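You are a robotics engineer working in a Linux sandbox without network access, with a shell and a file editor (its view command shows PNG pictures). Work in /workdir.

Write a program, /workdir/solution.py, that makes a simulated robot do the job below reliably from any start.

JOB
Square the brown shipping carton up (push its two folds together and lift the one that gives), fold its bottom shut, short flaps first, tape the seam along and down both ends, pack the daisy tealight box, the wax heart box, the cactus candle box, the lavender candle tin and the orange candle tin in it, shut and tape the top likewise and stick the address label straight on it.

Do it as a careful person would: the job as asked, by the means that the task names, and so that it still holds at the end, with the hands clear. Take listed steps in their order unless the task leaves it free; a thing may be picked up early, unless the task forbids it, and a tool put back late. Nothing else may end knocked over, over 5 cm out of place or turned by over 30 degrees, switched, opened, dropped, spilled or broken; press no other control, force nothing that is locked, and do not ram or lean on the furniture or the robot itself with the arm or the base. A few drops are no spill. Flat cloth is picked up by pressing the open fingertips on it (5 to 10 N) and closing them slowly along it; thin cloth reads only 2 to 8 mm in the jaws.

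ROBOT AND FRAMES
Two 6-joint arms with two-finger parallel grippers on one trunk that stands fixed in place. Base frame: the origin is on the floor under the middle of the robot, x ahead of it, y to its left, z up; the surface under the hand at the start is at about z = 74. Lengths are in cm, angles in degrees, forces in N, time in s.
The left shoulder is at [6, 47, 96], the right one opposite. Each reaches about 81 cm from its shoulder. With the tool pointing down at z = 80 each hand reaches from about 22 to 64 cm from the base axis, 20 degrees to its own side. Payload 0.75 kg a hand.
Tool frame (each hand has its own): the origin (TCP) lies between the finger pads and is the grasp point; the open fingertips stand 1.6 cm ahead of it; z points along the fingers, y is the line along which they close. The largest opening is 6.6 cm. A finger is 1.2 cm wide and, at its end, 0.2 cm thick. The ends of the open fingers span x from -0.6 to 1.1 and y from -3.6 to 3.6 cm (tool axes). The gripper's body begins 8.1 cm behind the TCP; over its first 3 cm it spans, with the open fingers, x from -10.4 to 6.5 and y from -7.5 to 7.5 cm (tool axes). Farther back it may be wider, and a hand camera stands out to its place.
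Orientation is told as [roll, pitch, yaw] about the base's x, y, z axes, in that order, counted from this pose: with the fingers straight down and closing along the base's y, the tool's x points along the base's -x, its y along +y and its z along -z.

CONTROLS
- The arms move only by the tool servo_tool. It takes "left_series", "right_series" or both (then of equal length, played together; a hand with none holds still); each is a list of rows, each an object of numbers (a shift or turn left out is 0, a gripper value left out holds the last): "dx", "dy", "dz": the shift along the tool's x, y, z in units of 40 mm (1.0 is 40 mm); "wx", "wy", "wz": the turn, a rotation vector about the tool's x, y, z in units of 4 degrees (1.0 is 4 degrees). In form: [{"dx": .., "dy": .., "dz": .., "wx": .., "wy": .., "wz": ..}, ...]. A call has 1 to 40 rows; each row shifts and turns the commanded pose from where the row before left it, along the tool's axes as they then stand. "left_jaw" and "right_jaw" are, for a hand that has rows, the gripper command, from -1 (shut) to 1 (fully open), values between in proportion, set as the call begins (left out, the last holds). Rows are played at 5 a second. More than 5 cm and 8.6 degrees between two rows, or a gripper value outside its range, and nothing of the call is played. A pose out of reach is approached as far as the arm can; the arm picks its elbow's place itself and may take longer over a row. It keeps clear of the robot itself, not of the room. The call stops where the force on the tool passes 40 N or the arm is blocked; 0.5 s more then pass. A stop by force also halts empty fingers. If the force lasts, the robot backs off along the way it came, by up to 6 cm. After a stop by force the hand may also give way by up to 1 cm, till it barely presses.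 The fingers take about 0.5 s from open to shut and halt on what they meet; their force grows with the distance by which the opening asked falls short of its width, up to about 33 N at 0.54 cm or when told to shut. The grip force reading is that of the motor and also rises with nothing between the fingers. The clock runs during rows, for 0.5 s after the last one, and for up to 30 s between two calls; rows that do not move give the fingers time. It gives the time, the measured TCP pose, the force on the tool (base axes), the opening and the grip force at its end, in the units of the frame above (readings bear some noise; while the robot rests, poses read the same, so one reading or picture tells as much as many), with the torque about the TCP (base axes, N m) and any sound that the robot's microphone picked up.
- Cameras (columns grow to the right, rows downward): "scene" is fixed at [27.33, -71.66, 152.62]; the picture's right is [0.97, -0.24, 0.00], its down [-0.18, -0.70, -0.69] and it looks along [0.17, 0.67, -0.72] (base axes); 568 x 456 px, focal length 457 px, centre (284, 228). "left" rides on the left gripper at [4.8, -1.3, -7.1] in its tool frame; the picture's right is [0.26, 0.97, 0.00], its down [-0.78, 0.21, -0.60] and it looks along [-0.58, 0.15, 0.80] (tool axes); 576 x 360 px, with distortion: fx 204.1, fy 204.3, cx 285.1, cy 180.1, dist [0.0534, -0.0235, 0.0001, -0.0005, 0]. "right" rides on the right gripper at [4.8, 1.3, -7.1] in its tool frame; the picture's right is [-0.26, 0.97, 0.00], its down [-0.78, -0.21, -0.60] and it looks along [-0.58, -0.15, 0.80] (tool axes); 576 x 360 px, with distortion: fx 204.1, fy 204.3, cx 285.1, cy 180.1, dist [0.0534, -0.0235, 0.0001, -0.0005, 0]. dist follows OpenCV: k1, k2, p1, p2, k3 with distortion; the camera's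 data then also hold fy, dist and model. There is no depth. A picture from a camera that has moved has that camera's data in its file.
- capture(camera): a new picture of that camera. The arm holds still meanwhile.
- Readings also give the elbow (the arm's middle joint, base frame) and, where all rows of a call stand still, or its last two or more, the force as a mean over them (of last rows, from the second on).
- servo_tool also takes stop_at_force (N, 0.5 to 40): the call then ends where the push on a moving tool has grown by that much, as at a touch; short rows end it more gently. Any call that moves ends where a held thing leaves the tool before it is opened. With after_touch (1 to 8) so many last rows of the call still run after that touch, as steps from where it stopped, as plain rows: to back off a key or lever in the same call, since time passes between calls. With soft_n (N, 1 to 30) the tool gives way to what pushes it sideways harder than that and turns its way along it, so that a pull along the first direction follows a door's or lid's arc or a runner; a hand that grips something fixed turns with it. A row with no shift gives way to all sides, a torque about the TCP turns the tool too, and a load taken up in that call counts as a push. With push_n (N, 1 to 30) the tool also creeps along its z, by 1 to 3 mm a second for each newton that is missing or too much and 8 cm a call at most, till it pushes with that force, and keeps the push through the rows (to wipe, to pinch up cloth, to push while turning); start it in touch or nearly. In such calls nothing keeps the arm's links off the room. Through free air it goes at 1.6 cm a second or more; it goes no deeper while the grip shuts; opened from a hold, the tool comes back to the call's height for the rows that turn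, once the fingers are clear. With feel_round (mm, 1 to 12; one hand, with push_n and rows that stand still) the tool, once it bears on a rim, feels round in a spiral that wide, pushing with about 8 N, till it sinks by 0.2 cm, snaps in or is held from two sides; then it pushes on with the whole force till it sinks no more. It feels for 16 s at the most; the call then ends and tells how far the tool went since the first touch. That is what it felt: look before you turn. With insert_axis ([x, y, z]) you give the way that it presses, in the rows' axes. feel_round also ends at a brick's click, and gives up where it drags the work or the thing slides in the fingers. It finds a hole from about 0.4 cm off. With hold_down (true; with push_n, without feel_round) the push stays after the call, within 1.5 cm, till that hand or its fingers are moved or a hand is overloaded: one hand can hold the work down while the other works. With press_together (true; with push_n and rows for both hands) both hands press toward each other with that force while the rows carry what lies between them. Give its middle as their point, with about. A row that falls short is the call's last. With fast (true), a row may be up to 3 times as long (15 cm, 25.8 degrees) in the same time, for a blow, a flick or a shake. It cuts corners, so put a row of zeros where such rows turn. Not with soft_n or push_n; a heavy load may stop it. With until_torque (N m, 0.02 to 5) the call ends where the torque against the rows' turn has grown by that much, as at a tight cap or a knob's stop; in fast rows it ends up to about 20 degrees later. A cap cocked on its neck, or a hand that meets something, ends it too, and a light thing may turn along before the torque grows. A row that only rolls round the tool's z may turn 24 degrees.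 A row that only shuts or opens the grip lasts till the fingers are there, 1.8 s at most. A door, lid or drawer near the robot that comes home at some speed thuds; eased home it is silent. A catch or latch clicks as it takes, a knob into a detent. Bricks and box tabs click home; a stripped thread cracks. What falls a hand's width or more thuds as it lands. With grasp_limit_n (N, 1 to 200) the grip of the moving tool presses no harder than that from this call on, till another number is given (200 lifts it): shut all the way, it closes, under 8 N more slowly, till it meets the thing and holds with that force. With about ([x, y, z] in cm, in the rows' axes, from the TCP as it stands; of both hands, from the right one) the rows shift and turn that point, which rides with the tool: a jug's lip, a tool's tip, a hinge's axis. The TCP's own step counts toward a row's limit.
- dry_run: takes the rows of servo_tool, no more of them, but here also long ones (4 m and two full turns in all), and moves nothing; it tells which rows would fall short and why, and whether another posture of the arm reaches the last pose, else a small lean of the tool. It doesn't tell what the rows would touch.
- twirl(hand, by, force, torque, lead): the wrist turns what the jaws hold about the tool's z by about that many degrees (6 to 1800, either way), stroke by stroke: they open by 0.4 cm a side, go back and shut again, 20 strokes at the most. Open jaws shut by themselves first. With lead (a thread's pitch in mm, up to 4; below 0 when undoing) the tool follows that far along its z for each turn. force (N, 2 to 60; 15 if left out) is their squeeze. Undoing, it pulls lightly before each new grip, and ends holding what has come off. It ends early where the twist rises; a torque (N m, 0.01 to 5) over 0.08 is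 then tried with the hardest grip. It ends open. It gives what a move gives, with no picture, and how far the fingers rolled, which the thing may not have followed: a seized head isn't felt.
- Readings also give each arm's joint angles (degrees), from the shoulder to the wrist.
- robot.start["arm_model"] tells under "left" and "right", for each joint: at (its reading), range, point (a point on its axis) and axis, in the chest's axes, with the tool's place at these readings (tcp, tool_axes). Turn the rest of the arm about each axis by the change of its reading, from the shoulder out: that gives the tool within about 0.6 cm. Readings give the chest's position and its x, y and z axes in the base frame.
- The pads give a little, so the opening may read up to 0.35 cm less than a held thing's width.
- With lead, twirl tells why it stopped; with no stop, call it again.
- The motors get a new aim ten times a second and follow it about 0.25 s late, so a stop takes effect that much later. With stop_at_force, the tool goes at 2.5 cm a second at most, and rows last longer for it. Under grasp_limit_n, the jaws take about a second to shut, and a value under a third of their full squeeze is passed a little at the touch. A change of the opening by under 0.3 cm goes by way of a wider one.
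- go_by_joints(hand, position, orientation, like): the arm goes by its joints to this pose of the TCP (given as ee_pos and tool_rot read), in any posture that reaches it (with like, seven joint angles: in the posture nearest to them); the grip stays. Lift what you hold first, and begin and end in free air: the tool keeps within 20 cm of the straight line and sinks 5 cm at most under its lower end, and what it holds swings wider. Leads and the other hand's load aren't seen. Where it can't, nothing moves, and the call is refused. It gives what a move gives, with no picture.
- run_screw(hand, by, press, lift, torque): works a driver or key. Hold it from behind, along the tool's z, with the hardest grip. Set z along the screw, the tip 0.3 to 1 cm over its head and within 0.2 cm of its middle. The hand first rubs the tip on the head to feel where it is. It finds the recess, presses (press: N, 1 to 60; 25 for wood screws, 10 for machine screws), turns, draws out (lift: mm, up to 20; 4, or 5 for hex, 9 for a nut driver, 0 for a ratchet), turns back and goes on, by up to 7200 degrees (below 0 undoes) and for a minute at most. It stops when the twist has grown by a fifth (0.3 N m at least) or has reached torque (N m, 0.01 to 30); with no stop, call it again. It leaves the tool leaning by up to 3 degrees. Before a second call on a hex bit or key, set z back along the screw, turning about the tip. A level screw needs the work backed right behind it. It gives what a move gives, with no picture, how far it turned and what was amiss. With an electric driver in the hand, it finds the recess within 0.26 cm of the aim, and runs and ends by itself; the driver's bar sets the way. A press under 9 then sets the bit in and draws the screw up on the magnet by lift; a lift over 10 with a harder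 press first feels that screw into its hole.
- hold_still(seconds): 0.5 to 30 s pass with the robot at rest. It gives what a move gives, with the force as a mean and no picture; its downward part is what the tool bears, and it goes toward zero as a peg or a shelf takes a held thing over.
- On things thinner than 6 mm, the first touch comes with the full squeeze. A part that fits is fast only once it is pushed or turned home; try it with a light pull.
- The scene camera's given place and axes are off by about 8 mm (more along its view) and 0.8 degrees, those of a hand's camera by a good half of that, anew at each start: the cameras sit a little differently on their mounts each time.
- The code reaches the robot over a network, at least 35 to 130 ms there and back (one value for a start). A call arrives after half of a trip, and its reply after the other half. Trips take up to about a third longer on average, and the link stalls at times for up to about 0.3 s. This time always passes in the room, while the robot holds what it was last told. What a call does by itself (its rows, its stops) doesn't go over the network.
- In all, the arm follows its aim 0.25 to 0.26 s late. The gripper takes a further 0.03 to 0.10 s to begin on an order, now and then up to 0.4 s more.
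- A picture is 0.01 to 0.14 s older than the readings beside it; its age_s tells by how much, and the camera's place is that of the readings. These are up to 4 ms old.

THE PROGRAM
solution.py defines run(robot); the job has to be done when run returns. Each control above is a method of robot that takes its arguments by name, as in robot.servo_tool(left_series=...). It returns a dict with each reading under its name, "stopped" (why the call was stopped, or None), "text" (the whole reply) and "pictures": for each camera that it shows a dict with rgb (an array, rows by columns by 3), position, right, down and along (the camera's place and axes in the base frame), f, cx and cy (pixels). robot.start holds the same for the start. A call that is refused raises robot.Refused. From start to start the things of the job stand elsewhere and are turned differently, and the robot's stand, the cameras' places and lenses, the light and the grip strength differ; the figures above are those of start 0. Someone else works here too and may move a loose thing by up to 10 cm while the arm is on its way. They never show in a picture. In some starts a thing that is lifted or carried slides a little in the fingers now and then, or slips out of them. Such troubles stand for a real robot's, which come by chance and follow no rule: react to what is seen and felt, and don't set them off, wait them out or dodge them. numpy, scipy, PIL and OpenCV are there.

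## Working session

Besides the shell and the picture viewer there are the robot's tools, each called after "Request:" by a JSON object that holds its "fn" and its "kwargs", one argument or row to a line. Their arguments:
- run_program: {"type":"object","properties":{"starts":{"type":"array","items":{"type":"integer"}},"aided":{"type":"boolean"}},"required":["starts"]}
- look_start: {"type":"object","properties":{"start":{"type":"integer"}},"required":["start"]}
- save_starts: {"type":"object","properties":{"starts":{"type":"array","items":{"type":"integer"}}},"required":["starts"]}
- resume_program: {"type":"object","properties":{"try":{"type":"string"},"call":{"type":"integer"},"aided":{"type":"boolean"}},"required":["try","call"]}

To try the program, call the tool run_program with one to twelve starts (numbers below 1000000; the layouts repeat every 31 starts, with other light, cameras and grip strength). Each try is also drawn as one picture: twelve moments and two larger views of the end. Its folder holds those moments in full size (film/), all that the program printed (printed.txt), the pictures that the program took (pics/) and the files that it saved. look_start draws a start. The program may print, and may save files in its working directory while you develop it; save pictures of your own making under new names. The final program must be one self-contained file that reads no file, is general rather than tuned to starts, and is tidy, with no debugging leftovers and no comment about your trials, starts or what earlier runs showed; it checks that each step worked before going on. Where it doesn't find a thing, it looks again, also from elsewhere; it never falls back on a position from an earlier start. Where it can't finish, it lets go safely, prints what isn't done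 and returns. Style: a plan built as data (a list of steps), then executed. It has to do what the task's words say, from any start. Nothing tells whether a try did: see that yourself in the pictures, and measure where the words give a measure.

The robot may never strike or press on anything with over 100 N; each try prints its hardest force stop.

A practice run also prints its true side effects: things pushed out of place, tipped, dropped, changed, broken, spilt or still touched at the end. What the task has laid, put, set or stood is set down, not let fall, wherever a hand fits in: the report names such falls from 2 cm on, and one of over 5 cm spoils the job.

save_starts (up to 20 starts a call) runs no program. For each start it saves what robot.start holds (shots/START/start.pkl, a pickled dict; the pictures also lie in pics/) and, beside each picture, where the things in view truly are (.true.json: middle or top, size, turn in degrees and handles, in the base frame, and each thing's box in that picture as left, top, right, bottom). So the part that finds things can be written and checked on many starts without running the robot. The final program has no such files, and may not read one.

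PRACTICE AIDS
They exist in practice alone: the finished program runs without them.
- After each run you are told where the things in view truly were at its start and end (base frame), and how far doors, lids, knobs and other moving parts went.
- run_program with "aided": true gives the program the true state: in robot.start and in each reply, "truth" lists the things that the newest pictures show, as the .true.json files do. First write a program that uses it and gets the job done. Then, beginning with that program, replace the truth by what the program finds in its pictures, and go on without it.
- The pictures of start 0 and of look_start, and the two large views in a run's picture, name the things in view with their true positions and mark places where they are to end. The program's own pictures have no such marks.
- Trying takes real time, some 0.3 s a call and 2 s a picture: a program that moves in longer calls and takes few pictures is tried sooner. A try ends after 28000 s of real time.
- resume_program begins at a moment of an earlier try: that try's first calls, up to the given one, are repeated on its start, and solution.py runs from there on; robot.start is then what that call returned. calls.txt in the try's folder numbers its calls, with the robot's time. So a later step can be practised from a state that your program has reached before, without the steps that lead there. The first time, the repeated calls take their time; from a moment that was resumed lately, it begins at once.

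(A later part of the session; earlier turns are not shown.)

```bash
cd /workdir; cat src/h_tape.py src/j_plan.py
```

```text
# ---------------------------------------------------------------------------------------------------------------------
# Taping
# ---------------------------------------------------------------------------------------------------------------------

ROLLER, ROLLER_RADIUS = vec(23.55, -3.35, 0), 1.1
GUN_WEIGHT, GUN_MIDDLE = 2.8, vec(11.5, 1.5, 0)
GUN_BALLS = np.array([(x, 0, 0, 1.7) for x in (-4.5, -2, 0.5, 3, 5.5)]
                     + [(13.2 + 3 * cos(angle), 2.55 + 3 * sin(angle), 0, 3.2) for angle in range(0, 360, 45)]
                     + [(x, y, 1.6 * side, 1.4) for side in SIDES for x, y in (ROLLER[:2], (21.5, -1.8), (19, -1.5))])
GUN_HANG = Pose((4.7, -0.1, -0.95), axes_along(vec(sin(51), 0, -cos(51)), -Y))  # sunk until its handle meets the hand
GRIP_STIFFNESS = 0.7  # N m per degree

GUN_CANT = 3.5        # sideways, so that the push on the roller keeps the handle against the hand

# The tape's way. For each point: x and z on the carton, the way that the surface faces there, the gun's lean, and the
# forces that press the roller on and pull it along.
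BEFORE_THE_FIRST_END = (-END - 2.5, 2.2, -90, -55)
ON_THE_FIRST_END = (-END, 0.7, -90, -58, 4, 0)
UP_THE_FIRST_END = [(-END, 2, -90, -60, 4, 2), (-END, 4.3, -90, -58, 4, 1.5), (-END, TOP + 1.2, -90, -50, 3, 2),
                    (-11.8, TOP + 0.3, 0, -36, 0, 2.5), (-11.6, TOP, 0, -22, 7, 2)]
ALONG_THE_SEAM = [(x, TOP, 0, -15, 9, 0.7) for x in (-8.6, -5.3, -2, 1.2, 4.4, 7.6, 10.6)]
ROUND_THE_SECOND_END = [(11.2, TOP, 0, 0, 6, 0.7), (11.6, TOP, 0, 30, 3, 0.7), (END + 0.3, TOP, 45, 44, 0, 1),
                        (END + 0.4, 3.8, 90, 57, 0, 0), (END + 0.3, 2.6, 90, 66, 0, 0)]
ON_THE_SECOND_END = (END, 2.6, 90, 66, 5, 0)
DOWN_THE_SECOND_END = [(END, 0, 90, 65, 6.5, 0.7)]
CUTTING_LEANS = (-40, -48, -52, -56, -60)


def roller_at(carton, grip, x, z, facing, lean, push=0.0, pull=0.0):
    """The waypoint at which the gun's roller bears on the carton."""
    outward, onward = carton.R @ turn(Y, facing)[:, 2], carton.R @ turn(Y, facing)[:, 0]
    axes = carton.R @ turn(Y, lean) @ turn(X, -GUN_CANT) @ np.c_[-Z, -X, Y]
    gun = Pose(carton(x, -0.7, z) + ROLLER_RADIUS * outward - axes @ ROLLER, axes)
    tool, force = gun @ grip, pull * onward - push * outward
    moment = np.cross(gun(ROLLER) - tool.p, force) / 100
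    return Press(Pose(tool.p, turn(axes[:, 2], moment @ axes[:, 2] / GRIP_STIFFNESS) @ tool.R), force + GUN_WEIGHT * Z,
                 moment + np.cross(gun(GUN_MIDDLE) - tool.p, GUN_WEIGHT * Z) / 100)


def way_to_handle(gun, tilt, swing):
    """Tool poses from above the lying gun down to its handle. Going up, they tilt so that the gun stays about level."""
    return [gun.pose @ Pose((4.5, 0, height - 0.7), turn(Z, swing) @ turn(Y, -tilt - 1.7 * height) @ turn(X, 180))
            for height in (10, 4, 0)]


def take_gun(job):
    body, right, gun = job.body, job.right, job.gun

    def merit(slant):
        places, attitudes = map(np.array, zip(*((pose.p, pose.R) for pose in way_to_handle(gun, *slant))))
        ease = body.ease(right, places, attitudes, job.obstacles(gun, TABLE_TOP), 5)[0]
        return min(ease.min(), 0.8) + slant[0] / 50 - abs(slant[1]) / 25

    slant = max(lattice(range(10, 36, 5), range(-15, 16, 5)), key=merit)
    log('   gun tilt', slant, round(merit(slant) - slant[0] / 50 + abs(slant[1]) / 25, 1))
    hover_over(job, right, gun, way_to_handle(gun, *slant)[0], 5)
    above, near, grasp = way = way_to_handle(gun, *slant)
    body.settle(right, near)
    job.confirm(gun, right)
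    body.settle(right, grasp, 0.3)
    body.set_jaws(right, 0, 0.6)
    if not 1.7 < body.width(right) < 2.7:
        body.set_jaws(right, 5)
        raise Trouble("the hand has missed the tape gun's handle")
    job.held[right], job.homes[gun] = gun, way
    right.load = np.c_[GUN_HANG.local(GUN_BALLS[:, :3]), GUN_BALLS[:, 3]]
    body.move(right, near, above)
    dbg(job, ('hang',), False)
    for limit in (14, 200):  # a light grip lets the gun sink until its handle rests against the hand
        body.set_jaws(right, 0, 1, grasp_limit_n=limit)
        dbg(job, ('hang',), False)
    right.opening = body.width(right)
    body.anchor(right)


def gun_in_hand(job, views):
    """The tool's pose on the gun, if the pictures show it hanging as it should."""
    tool = job.body.tool(job.right)

    def grip(x):
        return GUN_HANG @ Pose(x[:3], from_rotvec(x[3:]))

    def model(x):
        return [(placed(blocks, tool @ grip(x).inverse()), paint) for blocks, paint in job.gun.parts]

    x, d, matched = refine([view.past(job.carton.blocks()) for view in views], model, (0.4, 0.1, 0.4, 1, 5, 1),
                           (1.5, 1, 0.6, 0.4))
    log('   in hand', x, d, round(matched, 2))
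    return grip(x) if matched > 0.38 and abs(x[4]) < 7 else None


def bring_gun_up(job):
    """Bring the gun before the carton's first end; returns the tool's pose on it."""
    body, right = job.body, job.right
    body.travel(right, roller_at(job.carton.pose, GUN_HANG, *BEFORE_THE_FIRST_END).pose, job.obstacles())
    views = job.look(job.left, right)
    job.carton = find_carton(views, job.carton) or job.carton
    if grip := gun_in_hand(job, views):
        return grip
    raise Trouble("the tape gun sits askew in the hand")


class Strip:
    """A strip of tape that is being laid. Tape that comes off the roll is heard to rip, about every 2.6 cm."""

    def __init__(self, job, grip):
        self.job, self.grip, self.point, self.harder = job, grip, BEFORE_THE_FIRST_END, 0.0

    def roll(self, *points):
        """Tells whether tape has come off the roll on the way."""
        body, right, roller = self.job.body, self.job.right, self.grip.local(ROLLER)
        self.point = points[-1]
        body.move(right, *(roller_at(self.job.carton.pose, self.grip, *place, push + self.harder * (push > 3), pull)
                           for *place, push, pull in points), speed=3, turn_rate=15)
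        dbg(self.job, ('tape', self.grip, (*self.point, self.harder)), False)
        if "snap" in body.heard:
            raise Trouble("the tape has parted")
        if np.linalg.norm(body.tool(right)(roller) - right.pose(roller)) > 3.2:
            raise Trouble("the tape gun has not followed the carton")
        return "rip" in body.heard

    def land(self, point):
        for self.harder in (0, 1.3, 2.6, 4):
            if self.roll(point):
                return True
        return False

    def run(self, points):
        silent = 0
        for point in points:
            silent = 0 if self.roll(point) else silent + 1
            self.harder = min(self.harder + 1.5 * silent, 3)
            if silent == 3:
                raise Trouble("the tape does not take on the seam")

    def cut(self):
        """Tip the gun back until its blade parts the tape."""
        body, (x, z, facing, *_) = self.job.body, self.point
        for lean in CUTTING_LEANS:
            point = (x, z, facing, facing + lean, 4.5 + self.harder / 2, 1)
            body.move(self.job.right, roller_at(self.job.carton.pose, self.grip, *point), speed=3, turn_rate=15)
            dbg(self.job, ('tape', self.grip, point), False)
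            if "snap" in body.heard:
                return

    def finish(self):
        """Cut the tape, wherever the gun is, and lift the gun clear of the carton."""
        body, (x, z, facing, *_) = self.job.body, self.point
        if facing >= 0 and "snap" not in body.heard:
            self.cut()
        out = x + 2 * sin(facing)
        way = [(out, z + 0.5 + 2 * cos(facing), facing, max(facing - 52, -55)), (out, 9, facing, 20 * sin(facing))]
        body.move(self.job.right, *(roller_at(self.job.carton.pose, self.grip, *point) for point in way))
        body.anchor(self.job.right)


def hold_beside_seam(job):
    """Shift the left hand out of the gun's way, to hold the carton down beside the seam."""
    body, left, pose = job.body, job.left, job.carton.pose
    gun_lane = Block(pose @ Pose((10, 6, 30)), (40, 10, 24))
    spot = pose(4, -6.3, TOP)
    ease, q = body.ease(left, touching(spot + 1.5 * Z, Z, ATTITUDES), ATTITUDES, job.obstacles() + [gun_lane], SHUT)
    axes = ATTITUDES[(np.minimum(ease, 1) - np.abs(q - left.q).max(1) / 150).argmax()]
    log('   beside', ease.max().round(1), angle_between(axes, left.pose.R).round())
    body.move(left, left.pose.shifted(2.5 * Z))
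    body.anchor(left)
    body.set_jaws(left, SHUT)
    body.settle(left, touch(spot + 1.5 * Z, Z, axes).pose, 0.4)
    body.move(left, touch(spot, Z, axes), touch(spot, Z, axes, 13), speed=2)


def tape_seam(job):
    """One strip of tape: up the first end, along the seam, down the second end, and cut."""
    take_gun(job)
    strip = Strip(job, bring_gun_up(job))
    try:
        job.body.settle(job.right, roller_at(job.carton.pose, strip.grip, -END - 1.5, *ON_THE_FIRST_END[1:4]).pose, 0.3)
        dbg(job, ('tape', strip.grip, 'ready'))
        if not strip.land(ON_THE_FIRST_END):
            raise Trouble("the tape does not take on the end wall")
        strip.roll(*UP_THE_FIRST_END)
        strip.harder = 0
        strip.run(ALONG_THE_SEAM[:3])
        hold_beside_seam(job)
        strip.run(ALONG_THE_SEAM[3:])
        strip.roll(*ROUND_THE_SECOND_END)
        strip.land(ON_THE_SECOND_END)
        strip.roll(*DOWN_THE_SECOND_END)
        dbg(job, 'far wall')
    finally:
        strip.finish()
        job.body.move(job.left, job.left.pose.shifted(8 * Z))
        job.body.anchor(job.left)


def put_back(job, arm):
    """Set what a hand holds down where it was picked up."""
    way = job.homes[job.held[arm]]
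    job.body.travel(arm, way[0], job.obstacles())
    job.body.move(arm, *way[1:], speed=4)
    release(job, arm, *way[-2::-1])


def return_gun(job):
    put_back(job, job.right)
    job.find(job.gun, job.look(job.right))


def taped(views, carton, points, normal):
    """For points on the line of the seam, whether some view shows another colour there than on either side."""
    strips = carton(points[:, None] + np.outer((-1.2, 0, 1.2, -5, -4, 4, 5), Y))
    contrast = np.zeros(len(points))
    for view in views:
        if unit(carton.local(view.pose.p) - points.mean(0)) @ normal > 0.2:
            pixels = view.project(strips)
            colours = sample(view.saturation, pixels, 0) * np.exp(1j * np.radians(sample(view.hue, pixels, 0)))
            apart = np.abs(colours[:, :3].mean(1, keepdims=True) - colours[:, 3:]).min(1)
            contrast = np.maximum(contrast, apart * ~sample(view.hidden, pixels, 0, 1).any(1))
    log('   taped', contrast) if contrast.min() < 0.06 else None
    return contrast > 0.04


def check_tape(job):
    """See that the tape lies along the seam and down both ends."""
    job.carton, views = replace(job.carton, upper=CLOSED), []
    lines = [(lattice((side * END,), (0,), (3.8, 3, 2.2, 1.4)), side * X) for side in SIDES]
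    lines += [(lattice(side * np.linspace(1, 11, 6), (0,), (TOP,)), Z) for side in SIDES]
    for swerve in (0, 50, 50):
        for arm in job.body.arms:
            job.face(arm, job.carton.pose(-arm.sign * END, 0, 3), 14, swerve, 2 * job.carton.pose.R @ vec(-arm.sign, 0, 1))
        views += job.look(*job.body.arms)
        job.carton = find_carton(views, job.carton) or job.carton
        if all([taped(views, job.carton.pose, *line).mean() > 0.7 for line in lines]):
            job.carton = replace(job.carton, taped=True)
            return
    raise Trouble("the tape does not lie all along the seam and down both ends")


# ---------------------------------------------------------------------------------------------------------------------
# The plan
# ---------------------------------------------------------------------------------------------------------------------

@dataclass
class Step:
    what: str
    action: object
    arguments: tuple = ()
    back: int = 0  # how many of the steps before it have to be done again after a trouble


def clear_hands(job):
    job.rest(job.left, job.right)


PLAN = [
    Step("calibrate the arms on the flat carton", learn_arms),
    Step("find the things on the table", survey_table),
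    Step("make room for the carton", make_room),
    Step("lay the flat carton within reach", slide_flat_carton, back=1),
    Step("square the carton up", square_up, back=2),
    Step("stand the carton bottom up", stand_bottom_up, back=3),
    Step("fold the bottom's short flaps", fold_short_flaps, (148,)),
    Step("fold the bottom's long flaps", fold_long_flaps),
    Step("tape the bottom", tape_seam, back=1),
    Step("put the tape gun back", return_gun),
    Step("check the bottom's tape", check_tape, back=3),
    Step("turn the carton upright", turn_upright),
    Step("open the top wide", open_wide),
    Step("pack the daisy tealight box", pack, (0, Berth((1.5, -2.8), (2.8, -2.8), -90, (17,), shove=True))),
    Step("pack the wax heart box", pack, (1, Berth((-1.5, -2.8), (-2.8, -2.8), -90, (17,), shove=True))),
    Step("pack the cactus candle box", pack, (2, Berth((-1.5, -4.4), (-1.5, -5), -90, (18,)))),
    Step("pack the lavender candle tin", pack, (3, Berth((-1.6, 4.5), (-1.6, 5.1), 90, (18,)))),
    Step("pack the orange candle tin", pack, (4, Berth((3.2, 0.6), (1.9, 0.5), 90, (7, 14)))),
    Step("bring the carton back to its working place", bring_to, (WORKING_PLACE,)),
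    Step("fold the top's short flaps", fold_short_flaps, (141,)),
    Step("fold the top's long flaps", fold_long_flaps),
    Step("tape the top", tape_seam, back=1),
    Step("put the tape gun back", return_gun),
    Step("check the top's tape", check_tape, back=3),
    Step("take the address label", take_label),
    Step("stick the address label on", stick_label),
    Step("take the hands clear", clear_hands),
]


TRIES = 4
ESCAPES = unit(lattice((-1, 0, 1), (-1, 0, 1), (0.3, 1.2, 4)))


def part_hands(job):
    """If the carton is caught between the hands, ease them apart."""
    body = job.body
    if job.carton and not job.held and all(body.clearance(arm, arm.q[None], job.carton.blocks(), arm.opening)[0] < 1
                                           for arm in body.arms):
        apart = 2 * unit((job.left.pose.p - job.right.pose.p) * (1, 1, 0))
        body.together({arm: arm.pose.shifted(-arm.sign * apart) for arm in body.arms}, speed=1.5)


def back_off(job, arm):
    """Take a hand out into free air, each time in the direction that gains the most room."""
    body, obstacles = job.body, job.obstacles()
    for _ in range(5):
        if body.clearance(arm, arm.q[None], obstacles, arm.opening)[0] > 2:
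            break
        q, stretch = arm.solve(arm.pose.p + ESCAPES[:, None] * vec(1.5, 3, 4.5)[:, None], arm.pose.R)
        room = body.clearance(arm, q.reshape(-1, 6), obstacles, arm.opening).reshape(stretch.shape)
        beyond = (stretch > REACH - 0.1) | ((q < JOINT_LOW) | (q > JOINT_HIGH)).any(-1)
        merit = (np.minimum(room, 3) - 20 * beyond).mean(1) + ESCAPES[:, 2]
        body.move(arm, arm.pose.shifted(4.5 * ESCAPES[merit.argmax()]))
    body.anchor(arm)


def let_go(job, arm):
    """Set down what a hand holds, unless it has slipped out."""
    if arm in job.held and job.body.width(arm) < 1:
        release(job, arm, arm.pose)
    if arm in job.held:
        put_back(job, arm)


def take_stock(job):
    if job.calibrated:
        job.survey_carton()
        survey_table(job)


def attempt(job, what, action, *arguments):
    """Tells whether an action has worked."""
    try:
        action(job, *arguments)
    except (Trouble, job.body.robot.Refused) as trouble:
        print(f"Could not {what}: {trouble}.")
        dbg(job, ('trouble', trouble))
        return False
    return True


def recover(job):
    attempt(job, "let go of the carton", part_hands)
    job.carton = job.carton and job.carton.released()
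    for action in (back_off, let_go):
        for arm in (job.right, job.left):
            attempt(job, f"free the {arm.name} hand", action, arm)
    attempt(job, "see how things stand", take_stock)


def execute(job, plan, index=0):
    """Carry out the steps; returns those that are not done."""
    troubles = [0] * len(plan)
    while index < len(plan) and max(troubles) < TRIES:
        step = plan[index]
        if attempt(job, step.what, step.action, *step.arguments):
            index += 1
            dbg(job, ('mark', index), False)
        else:
            troubles[index] += 1
            index -= step.back
            recover(job)
    return plan[index:]


def run(robot):
    job = Job(robot)
    undone = execute(job, PLAN)
    if undone:
        attempt(job, "take the hands clear", clear_hands)
        print("Not done: " + "; ".join(step.what for step in undone) + ".")
    else:
        print("The carton is packed, taped and labelled.")
```

```bash
cd /workdir; cat src/g_carton.py
```

```text
# ---------------------------------------------------------------------------------------------------------------------
# Handling the carton
# ---------------------------------------------------------------------------------------------------------------------

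WORKING_PLACE, PACKING_PLACE = (-17, 129), (-21, 105)  # y and yaw
OVERFOLD = 131


class Squaring:
    """How the hands open the lying carton.

    A flat carton only buckles open if the fold that stays down is stopped at its very bottom. So the shut left hand
    stands on the table a little way off that fold, and the open right hand pushes the carton up to it by the other.
    """

    def __init__(self, job, carton, clutter):
        self.left, self.right, self.carton = job.left, job.right, carton
        corner = carton.pose(HALF_WIDTH * sin(carton.skew) - HALF_LENGTH + 1, 0, 0)
        self.ground = level(*corner[:2], TABLE, carton.pose.yaw)
        self.along, self.first = self.ground.R[:, 0], 90 - carton.skew
        self.keys, self.attitudes, self.ease = (min(self.first, 89), 90, 110, OVERFOLD), {}, AMPLE
        slanted = [axes_along(-sin(lean) * self.along - cos(lean) * Z, side * self.along)
                   for lean in range(24, 46, 3) for side in SIDES]
        upright = astride(self.ground.R[:, 1], Z, (0,))
        for arm, options, opening in ((job.left, np.array(slanted), SHUT), (job.right, upright, WIDE)):
            stages = [Stage(self.place(arm, folds[arm], options), options, clutter + shape.blocks())
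                      for shape, folds in map(self.opened, self.keys)]
            self.attitudes[arm], ease = choose_attitudes(arm, stages, opening)
            self.ease = min(self.ease, ease + 0.9 * (arm is job.left))
        for poses in (self.hands(self.first, -2), self.hands(OVERFOLD, 1.6)):
            self.ease = min(self.ease, *(arm.comfort(*arm.solve(pose.p, pose.R)) for arm, pose in poses.items()))

    def opened(self, angle):
        """The carton opened to an angle, and the places at its folds where the hands bear on it."""
        base = self.ground @ Pose(R=turn(Y, -max(angle - 90, 0)))
        middle = vec(HALF_LENGTH - HALF_WIDTH * cos(angle), 0, CARD + HALF_WIDTH * sin(angle))
        folds = {self.left: base(2 * HALF_LENGTH, 0, 0),
                 self.right: base(2 * HALF_WIDTH * vec(-cos(angle), 0, sin(angle))) - 0.5 * Z}
        return self.carton.at(base @ Pose(middle, turn(X, -90)), skew=90 - angle), folds

    def place(self, arm, fold, axes):
        return np.where(Z, touching(fold, Z, axes), touching(fold, -arm.sign * self.along, axes))

    def hands(self, angle, squeeze, lift=0.0, slack=0.0):
        """The tools' poses: the right one squeezing toward the left one, and that one standing off by some slack."""
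        folds = self.opened(angle)[1]
        folds[self.right] += squeeze * unit(folds[self.left] - folds[self.right])
        folds[self.left] += slack * self.along
        axes = {arm: attitude_at(angle, self.keys, self.attitudes[arm]) for arm in folds}
        return {arm: Pose(self.place(arm, folds[arm] + lift * Z, axes[arm]), axes[arm]) for arm in folds}

    def pressing(self, angle, force, squeeze=0.0):
        """The left arm is braced only where it is soft, at its waist."""
        poses = self.hands(angle, squeeze)
        sideways = unit(np.cross(Z, poses[self.left].p - self.left.shoulder))
        return {self.left: Press(poses[self.left], -force * (self.along @ sideways) * sideways - 4 * Z),
                self.right: Press(poses[self.right], force * self.along)}


def room_for_squaring(carton):
    """The space that the flat carton takes, and the left hand at its fold."""
    middle = level(*carton.pose.p, carton.pose.yaw)
    return [Block(middle, (22.3, 14.3, 9)), Block(middle @ Pose((21, 0, 0)), (6, 3.5, 9))]


def squaring_place(job):
    """The flat carton at the nearest place where both hands can work its folds, with few goods in the way."""
    carton, best = job.carton, (np.inf, job.carton)
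    fixed = job.obstacles(carton, TABLE_TOP, *job.goods)
    moves = lattice((0, -3, -6, -9), (-6, -3, 0, 3, 6, 9, 12), (-16, -8, 0, 8, 16, 24))
    efforts = np.linalg.norm(moves * (1, 1, 0.3), axis=1) / 10 + 0.6 * moves.any(1)
    for move, effort in zip(moves[efforts.argsort()], np.sort(efforts)):
        shifted = carton.at(nudged(carton.pose, move))
        effort += 0.7 * sum(gap_to(room_for_squaring(shifted), marks_on(good.blocks()), 0) < 0 for good in job.goods)
        effort += max(job.edge + 10 - shifted.pose.p[0], 0) + 9 * move.any() * (gap_to(fixed, marks_on(shifted.blocks()), 1) < 0)
        if effort < best[0]:
            effort += 4 * max(0.55 - Squaring(job, shifted, fixed + [TABLE_TOP]).ease, 0)
            best = min(best, (effort, shifted), key=lambda option: option[0])
    log('   squaring place', round(best[0], 1), (best[1].pose.p - carton.pose.p)[:2], round(best[1].pose.yaw - carton.pose.yaw))
    return best[1]


def slide_flat_carton(job):
    """If the flat carton lies awkwardly, draw it over the table with the fingertips of both hands."""
    body = job.body
    for _ in range(3):
        job.survey_carton()
        if not job.carton.flat:
            return
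        way = [level(*carton.pose.p[:2], TABLE + 1, carton.pose.yaw) for carton in (job.carton, squaring_place(job))]
        if np.allclose(way[0](X), way[1](X)):
            return
        paths = {}
        for arm, along in ((job.left, 16), (job.right, -7)):
            options = ATTITUDES[ATTITUDES[:, 2, 2] < -0.4]
            slant = options[:, 2, 2] + 4 * options[:, 2, 0] ** 2
            spots = [pose(along, 0, 0) for pose in way]
            stages = [Stage(touching(spot, Z, options), options, job.obstacles(), slant) for spot in spots]
            (first, last), e = choose_attitudes(arm, stages, SHUT)
            log('   slide', round(e, 1))
            body.travel(arm, touch(spots[0] + 3 * Z, Z, first).pose, job.obstacles(), SHUT)
            drawn = touch(spots[1], Z, last, 7)
            paths[arm] = [touch(spots[0], Z, first), touch(spots[0], Z, first, 7),
                          Press(drawn.pose, drawn.force + 3 * unit(spots[1] - spots[0] + 1e-6)), drawn.pose,
                          drawn.pose.shifted(4 * Z)]
        job.confirm_carton()
        body.stroke(paths, speed=3)
        job.carton = job.carton.at(way[1] @ way[0].inverse() @ job.carton.pose)
        dbg(job, 'slid')
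    job.survey_carton()


def square_up(job):
    """Push the two folds together and lift the right one; then fold on past square, so that the creases take a set."""
    if job.carton.standing or abs(job.carton.skew) < 15:
        return
    body, work = job.body, Squaring(job, job.carton, job.obstacles(job.carton))
    first, hands = work.first, work.hands
    log('   ease', round(work.ease, 2))
    for arm, opening in ((job.left, 0), (job.right, WIDE)):
        body.travel(arm, hands(first, -2, 5)[arm], job.obstacles(), opening)
    job.confirm_carton()
    body.together(hands(first, -2), work.pressing(first, 0, -2))
    if job.carton.flat:
        job.carton = work.opened(36)[0]
        body.together(*(work.pressing(angle, 13) for angle in (first, first + 10)), speed=2, dwell=2.4)
        body.together(*(work.pressing(angle, 9) for angle in (first + 18, 28, 36)), speed=2)
        dbg(job, 'popped', False)
        if (body.lag(job.left) - body.lag(job.right)) @ work.along > 1.2:
            raise Trouble("the carton has stayed flat")
        first = 40
    body.together(*(hands(angle, 1.6) for angle in np.linspace(first, OVERFOLD, 22)), dwell=8)
    dbg(job, 'over')
    body.together(*(hands(angle, 1) for angle in np.linspace(OVERFOLD, 90, 10)), hands(84, -1, 0.5, 1), hands(84, -2, 5, 2))
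    job.carton = work.opened(84)[0]
    job.survey_carton()
    if abs(job.carton.skew) > 22:
        raise Trouble("the carton has not stayed open")


def place_for(job, y, yaw):
    """A pose for the carton within reach of both hands, far enough from the table's edge."""
    farther = max(job.edge - 31, 0)
    return level(40 + farther, y, TABLE, yaw - 0.7 * farther)


def way_of(carton, goal, roll, hold, clutter):
    """The carton, squared, at the key moments of being lifted, rolled about its x, carried and set down at a goal."""
    start = replace(carton, skew=0.0).resting()
    swing = wrap(goal.yaw - start.pose.yaw)
    end = start.at(Pose(goal.p, turn(Z, swing) @ start.pose.R @ turn(X, roll))).resting()
    aloft = []
    for share in np.linspace(0, 1, 3 + abs(roll) // 18):
        advance = min(share * (1 + abs(roll) // 180), 1)
        spot = start.pose(hold) + advance * (end.pose(hold) - start.pose(hold))
        axes = turn(Z, swing * advance) @ start.pose.R @ turn(X, roll * share)
        for gap in (2.5, 4.5, 6.5, 9) if roll else (0.3,):
            key = start.at(Pose(spot - axes @ hold, axes)).resting(gap)
            if gap_to(clutter, marks_on(key.blocks()), 0) > 1:
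                break
        aloft.append(key)
    heights = vec(*(key.pose(hold)[2] for key in aloft))
    arch = np.minimum(np.maximum.accumulate(heights), np.maximum.accumulate(heights[::-1])[::-1])
    return [carton, *(key.at(key.pose.shifted(rise * Z)) for key, rise in zip(aloft, arch - heights)), end]


class WallHold:
    """How a hand bears on its end wall while the carton is carried. Fingers that lean far over would slip."""

    def __init__(self, arm, way, hold, clutter, opening, options):
        self.arm, self.hold, self.opening = arm, hold, opening
        self.poses = [key.pose for key in (way[0], *way)]
        self.standoff, stages = 1.8 + 3 * abs(sin(way[0].skew)), []
        for index, key in enumerate((way[0], *way)):
            point, normal = self.spot(index, self.standoff * (index == 0))
            attitudes = options(key.pose.R)
            lean = np.degrees(np.arccos(np.minimum(-attitudes[..., 2] @ normal, 1)))
            stages.append(Stage(touching(point, normal, attitudes), attitudes, clutter + replace(key, skew=0.0).blocks(),
                                (np.maximum(lean - 20, 0) / 10) ** 2))
        self.attitudes, ease = choose_attitudes(arm, stages, opening)
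        squareness = min(arm.sign * axes[:, 2] @ pose.R[:, 0] for axes, pose in zip(self.attitudes, self.poses))
        self.merit = min(ease, 1.1) + 5 * squareness
        self.e = round(float(ease), 1), round(float(np.degrees(np.arccos(squareness))))

    def spot(self, index, gap):
        pose = self.poses[index]
        return pose(self.hold - self.arm.sign * (END + gap) * X), -self.arm.sign * pose.R[:, 0]

    def waypoint(self, index, force=0.0, gap=0.0):
        return touch(*self.spot(index, gap), self.attitudes[index], force)


def carry(job, goal, rolls=(0,), hold=vec(0, 0, 1.5), force=7.0):
    """Carry the carton between the hands to a goal, rolling it on the way by the handiest of the given angles.

    The open right hand steers one end wall with both fingertips; the shut left one is the pivot at the other.
    """
    body, left, right, clutter = job.body, job.left, job.right, job.obstacles(job.carton)
    options = []
    for way in (way_of(job.carton, goal, roll, hold, clutter) for roll in rolls):
        for line in turn(X, (0, -20, 20, -40, 40))[..., 1]:
            options.append((way, WallHold(right, way, hold, clutter, WIDE,
                                          lambda axes: astride(axes @ line, -axes[:, 0], range(-40, 41, 5)))))
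    way, steering = max(options, key=lambda option: option[1].merit)
    pivot = WallHold(left, way, hold, clutter, SHUT, lambda axes: ATTITUDES[ATTITUDES[..., 2] @ axes[:, 0] < -cos(42)])
    log('   carry', goal.p[:2], [o[1].e for o in options], steering.e, pivot.e)

    def hands(index, push=0.0, gap=0.0):
        return {grip.arm: grip.waypoint(index, push, gap) for grip in (steering, pivot)}

    def spread():
        return (body.lag(left) - body.lag(right)) @ unit(left.pose.p - right.pose.p)

    for grip in (steering, pivot):
        body.travel(grip.arm, grip.waypoint(0, gap=grip.standoff).pose, job.obstacles(), grip.opening)
    job.confirm_carton()
    body.together(hands(1), hands(1, force), speed=2.5)
    dbg(job, 'held')
    holding = spread()
    for part in np.array_split(np.arange(2, len(way) + 1), len(way) // 4):
        body.together(*(hands(index, force) for index in part), speed=7)
        log('   spread', round(spread() - holding, 2)) if abs(spread() - holding) > 0.4 else None
        if spread() < holding - 0.9:
            raise Trouble("the carton has slipped from between the hands")
    job.carton = way[-1]
    dbg(job, 'down')
    body.together(hands(-1), hands(-1, gap=2.5), speed=2.5)
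    if job.carton.pose.R[2, 2] < 0:
        job.carton = Carton(job.carton.pose @ Pose(R=turn(X, 180)), 0.0, STRAIGHT, CLOSED)


def bring_to(job, place):
    """See that the carton stands square at its place, and push it there if it does not."""
    goal = place_for(job, *place)
    for attempt in range(4):
        job.survey_carton()
        if not job.carton.standing:
            raise Trouble("the carton has fallen on its side")
        if (np.linalg.norm((job.carton.pose.p - goal.p)[:2]) < 1.3 and abs(job.carton.pose.yaw - goal.yaw) < 3
                and abs(job.carton.skew) < 7 + 4 * attempt):
            return
        carry(job, goal, force=10.0 if job.packed else 7.0)
    raise Trouble("the carton does not stay in its place")


def stand_bottom_up(job):
    if not job.carton.standing:
        carry(job, place_for(job, *WORKING_PLACE), (90,), vec(0, 0, 0))
    bring_to(job, WORKING_PLACE)


def turn_upright(job):
    if job.carton.lower != CLOSED:
        carry(job, place_for(job, *PACKING_PLACE), (180, -180), vec(0, 0, -1.5))
    bring_to(job, WORKING_PLACE)


class FlapPair:
    """Two opposite flaps, pushed by both hands at once so that the light carton stays where it is."""

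    def __init__(self, job, hands, course, along=0.0):
        """hands: for each arm, (flap, opening). course: the flaps' angles with the distances from the crease."""
        self.job, self.hands, self.along = job, hands, along
        self.angles, self.radii = np.array(course, float).T
        self.way = np.sign(self.angles[-1] - self.angles[0])
        self.attitudes, self.ease = {}, AMPLE
        for arm, (flap, opening) in hands.items():
            between = [Block(Pose(job.carton.pose(0, 0, z), job.carton.wall(flap).R), (half, 22, 22))
                       for z, half in ((30, 0), (36, 0.8))]
            stages = []
            for angle in self.angles:
                point, normal = self.spot(flap, angle)
                crease = job.carton.wall(flap).R[:, 1]
                options = ATTITUDES if opening == SHUT else astride(crease, Z, range(-90, 91, 5))
                obstacles = job.obstacles(job.carton) + self.carton_at(angle).blocks() + between
                grazing = np.maximum(options[..., 2] @ normal + sin(24 if self.way > 0 else 8), 0)
                stages.append(Stage(touching(point, normal, options), options, obstacles, 40 * grazing))
            self.attitudes[arm], ease = choose_attitudes(arm, stages, opening)
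            self.ease = min(self.ease, ease)

    def carton_at(self, angle):
        moved = [flap for flap, _ in self.hands.values()]
        carton = self.job.carton
        return replace(carton, upper=tuple(angle if i in moved else carton.upper[i] for i in range(4)))

    def spot(self, flap, angle):
        """Where a hand pushes on a flap, and the normal there. A flap that hangs outward is raised by its edge."""
        frame = self.carton_at(angle).flap(flap)
        if self.way > 0 > angle:
            frame = frame @ Pose((0, 0, FLAP), turn(Y, angle)) @ Pose((0, 0, -FLAP))
        radius = np.interp(self.way * angle, self.way * self.angles, self.radii)
        point = frame(self.way * CARD / 2, 0, radius) + self.along * self.job.carton.pose.R[:, 0]
        return point, self.way * frame.R[:, 0]

    def waypoint(self, arm, angle, force=0.0, gap=0.0):
        point, normal = self.spot(self.hands[arm][0], angle)
        axes = attitude_at(self.way * angle, self.way * self.angles, self.attitudes[arm])
        return touch(point + gap * normal, normal, axes, force)

    def reached(self, arm):
        """The angle to which a hand has pushed its flap."""
        hinge = self.carton_at(0).flap(self.hands[arm][0])
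        x, _, z = hinge.local(self.job.body.tool(arm)(lattice((-0.35, 0.85), (0,), (FINGERTIP,)))).T
        return self.way * (self.way * atan2(-x, z) + atan2(CARD / 2, np.hypot(x, z))).max()

    def approach(self, gap=2.5):
        for arm, (_, opening) in self.hands.items():
            self.job.body.travel(arm, self.waypoint(arm, self.angles[0], gap=gap).pose, self.job.obstacles(), opening)
        self.job.confirm_carton()

    def push(self, angles, force=0.0, **options):
        paths = {arm: [self.waypoint(arm, angle, force) for angle in angles] for arm in self.hands}
        self.job.body.stroke(paths, **options)


def fold_short_flaps(job, deepest):
    """Fold the short flaps well into the carton, so that they stay about level when they are let go."""
    body = job.body
    pair = FlapPair(job, {job.left: (0, WIDE), job.right: (1, WIDE)}, [(0, 7), (45, 6.5), (90, 5.5), (deepest, 3.8)])
    pair.approach()
    pair.push(np.linspace(0, deepest, 20))
    for force in (3, 6, 9):
        if short := [arm for arm in body.arms if pair.reached(arm) < deepest - 2]:
            body.stroke({arm: [pair.waypoint(arm, deepest, force)] for arm in short})
    body.wait(7)
    reached = [pair.reached(arm) for arm in body.arms]
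    dbg(job, f'short over {pair.ease:.1f} {np.round(reached)}')
    pair.push(np.linspace(deepest, 65, 7))
    body.together({arm: arm.pose @ Pose((0, 0, -7)) for arm in body.arms})
    job.carton = replace(pair.carton_at(SET * deepest), skew=0.0)
    if min(reached) < 130:
        raise Trouble("a short flap has not gone far enough down")


def fold_long_flaps(job):
    """Fold the long flaps shut, and leave the left hand holding both down with a finger on either side of the seam."""
    bring_to(job, WORKING_PLACE)
    body, left, right, pose = job.body, job.left, job.right, job.carton.pose
    first = min(*job.carton.upper[2:], -3)
    pair = FlapPair(job, {left: (3, SHUT), right: (2, WIDE)}, [(first, 6.5), (5, 7.3), (40, 7.3), (90, 6.3)], along=4)
    pair.approach()
    pair.push(np.linspace(first, 45, 12), force=3)
    for force in (6, 10, None):  # the flaps may have to ride up over the corners of the short ones
        angle = np.mean([pair.reached(arm) for arm in body.arms])
        dbg(job, f'long before {force}: {angle:.0f}', False)
        if angle > 33:
            break
        if force is None:
            raise Trouble("the long flaps jam on the short ones")
        pair.push([angle + 10], force, dwell=1.6)
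    pair.push(np.linspace(50, 88, 7), force=2)
    pair.push([90], force=4)
    dbg(job, 'long shut')
    job.carton = replace(job.carton, upper=CLOSED)
    if max(body.lag(arm)[2] for arm in body.arms) > 1.2:
        raise Trouble("the long flaps do not lie flat")
    options = np.concatenate([astride(pose.R @ turn(Z, slant)[:, 1], Z) for slant in range(-40, 41, 10)])
    spot = pose(7.5, 0, TOP)
    ease, q = body.ease(left, touching(spot + 1.5 * Z, Z, options), options, job.obstacles(), WIDE)
    axes = options[(np.minimum(ease, 1) - np.abs(q - left.q).max(1) / 150).argmax()]
    log('   straddle', round(pair.ease, 1), ease.max().round(1), angle_between(axes, left.pose.R).round())
    body.move(left, touch(pose(7, -2.5, TOP + 0.8), Z, axes), touch(pose(7.5, -1.4, TOP + 0.8), Z, axes), speed=3.5)
    body.set_jaws(left, WIDE)
    body.move(left, touch(spot + 0.6 * Z, Z, axes), touch(spot, Z, axes, 10), speed=2)
    body.move(right, right.pose @ Pose((0, 0, -7)))
    body.anchor(right)
    dbg(job, 'straddled')


def open_wide(job):
    """Bend the long top flaps outward, to make room for the hand."""
    course = [(angle, 6.2) for angle in (0, -30, -60, -90)]
    pair = FlapPair(job, {job.left: (3, SHUT), job.right: (2, SHUT)}, course, along=3)
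    log('   splay', round(pair.ease, 1))
    pair.approach(1.8)
    pair.push(np.linspace(0, -90, 10), dwell=4)
    dbg(job, 'splayed')
    job.body.together({arm: arm.pose.shifted(9 * Z - 2 * arm.pose.R[:, 2]) for arm in job.body.arms})
    job.carton = pair.carton_at(-52)
    bring_to(job, PACKING_PLACE)
    if max(job.carton.upper[2:]) > -35:
        raise Trouble("the long flaps have sprung back up")
```

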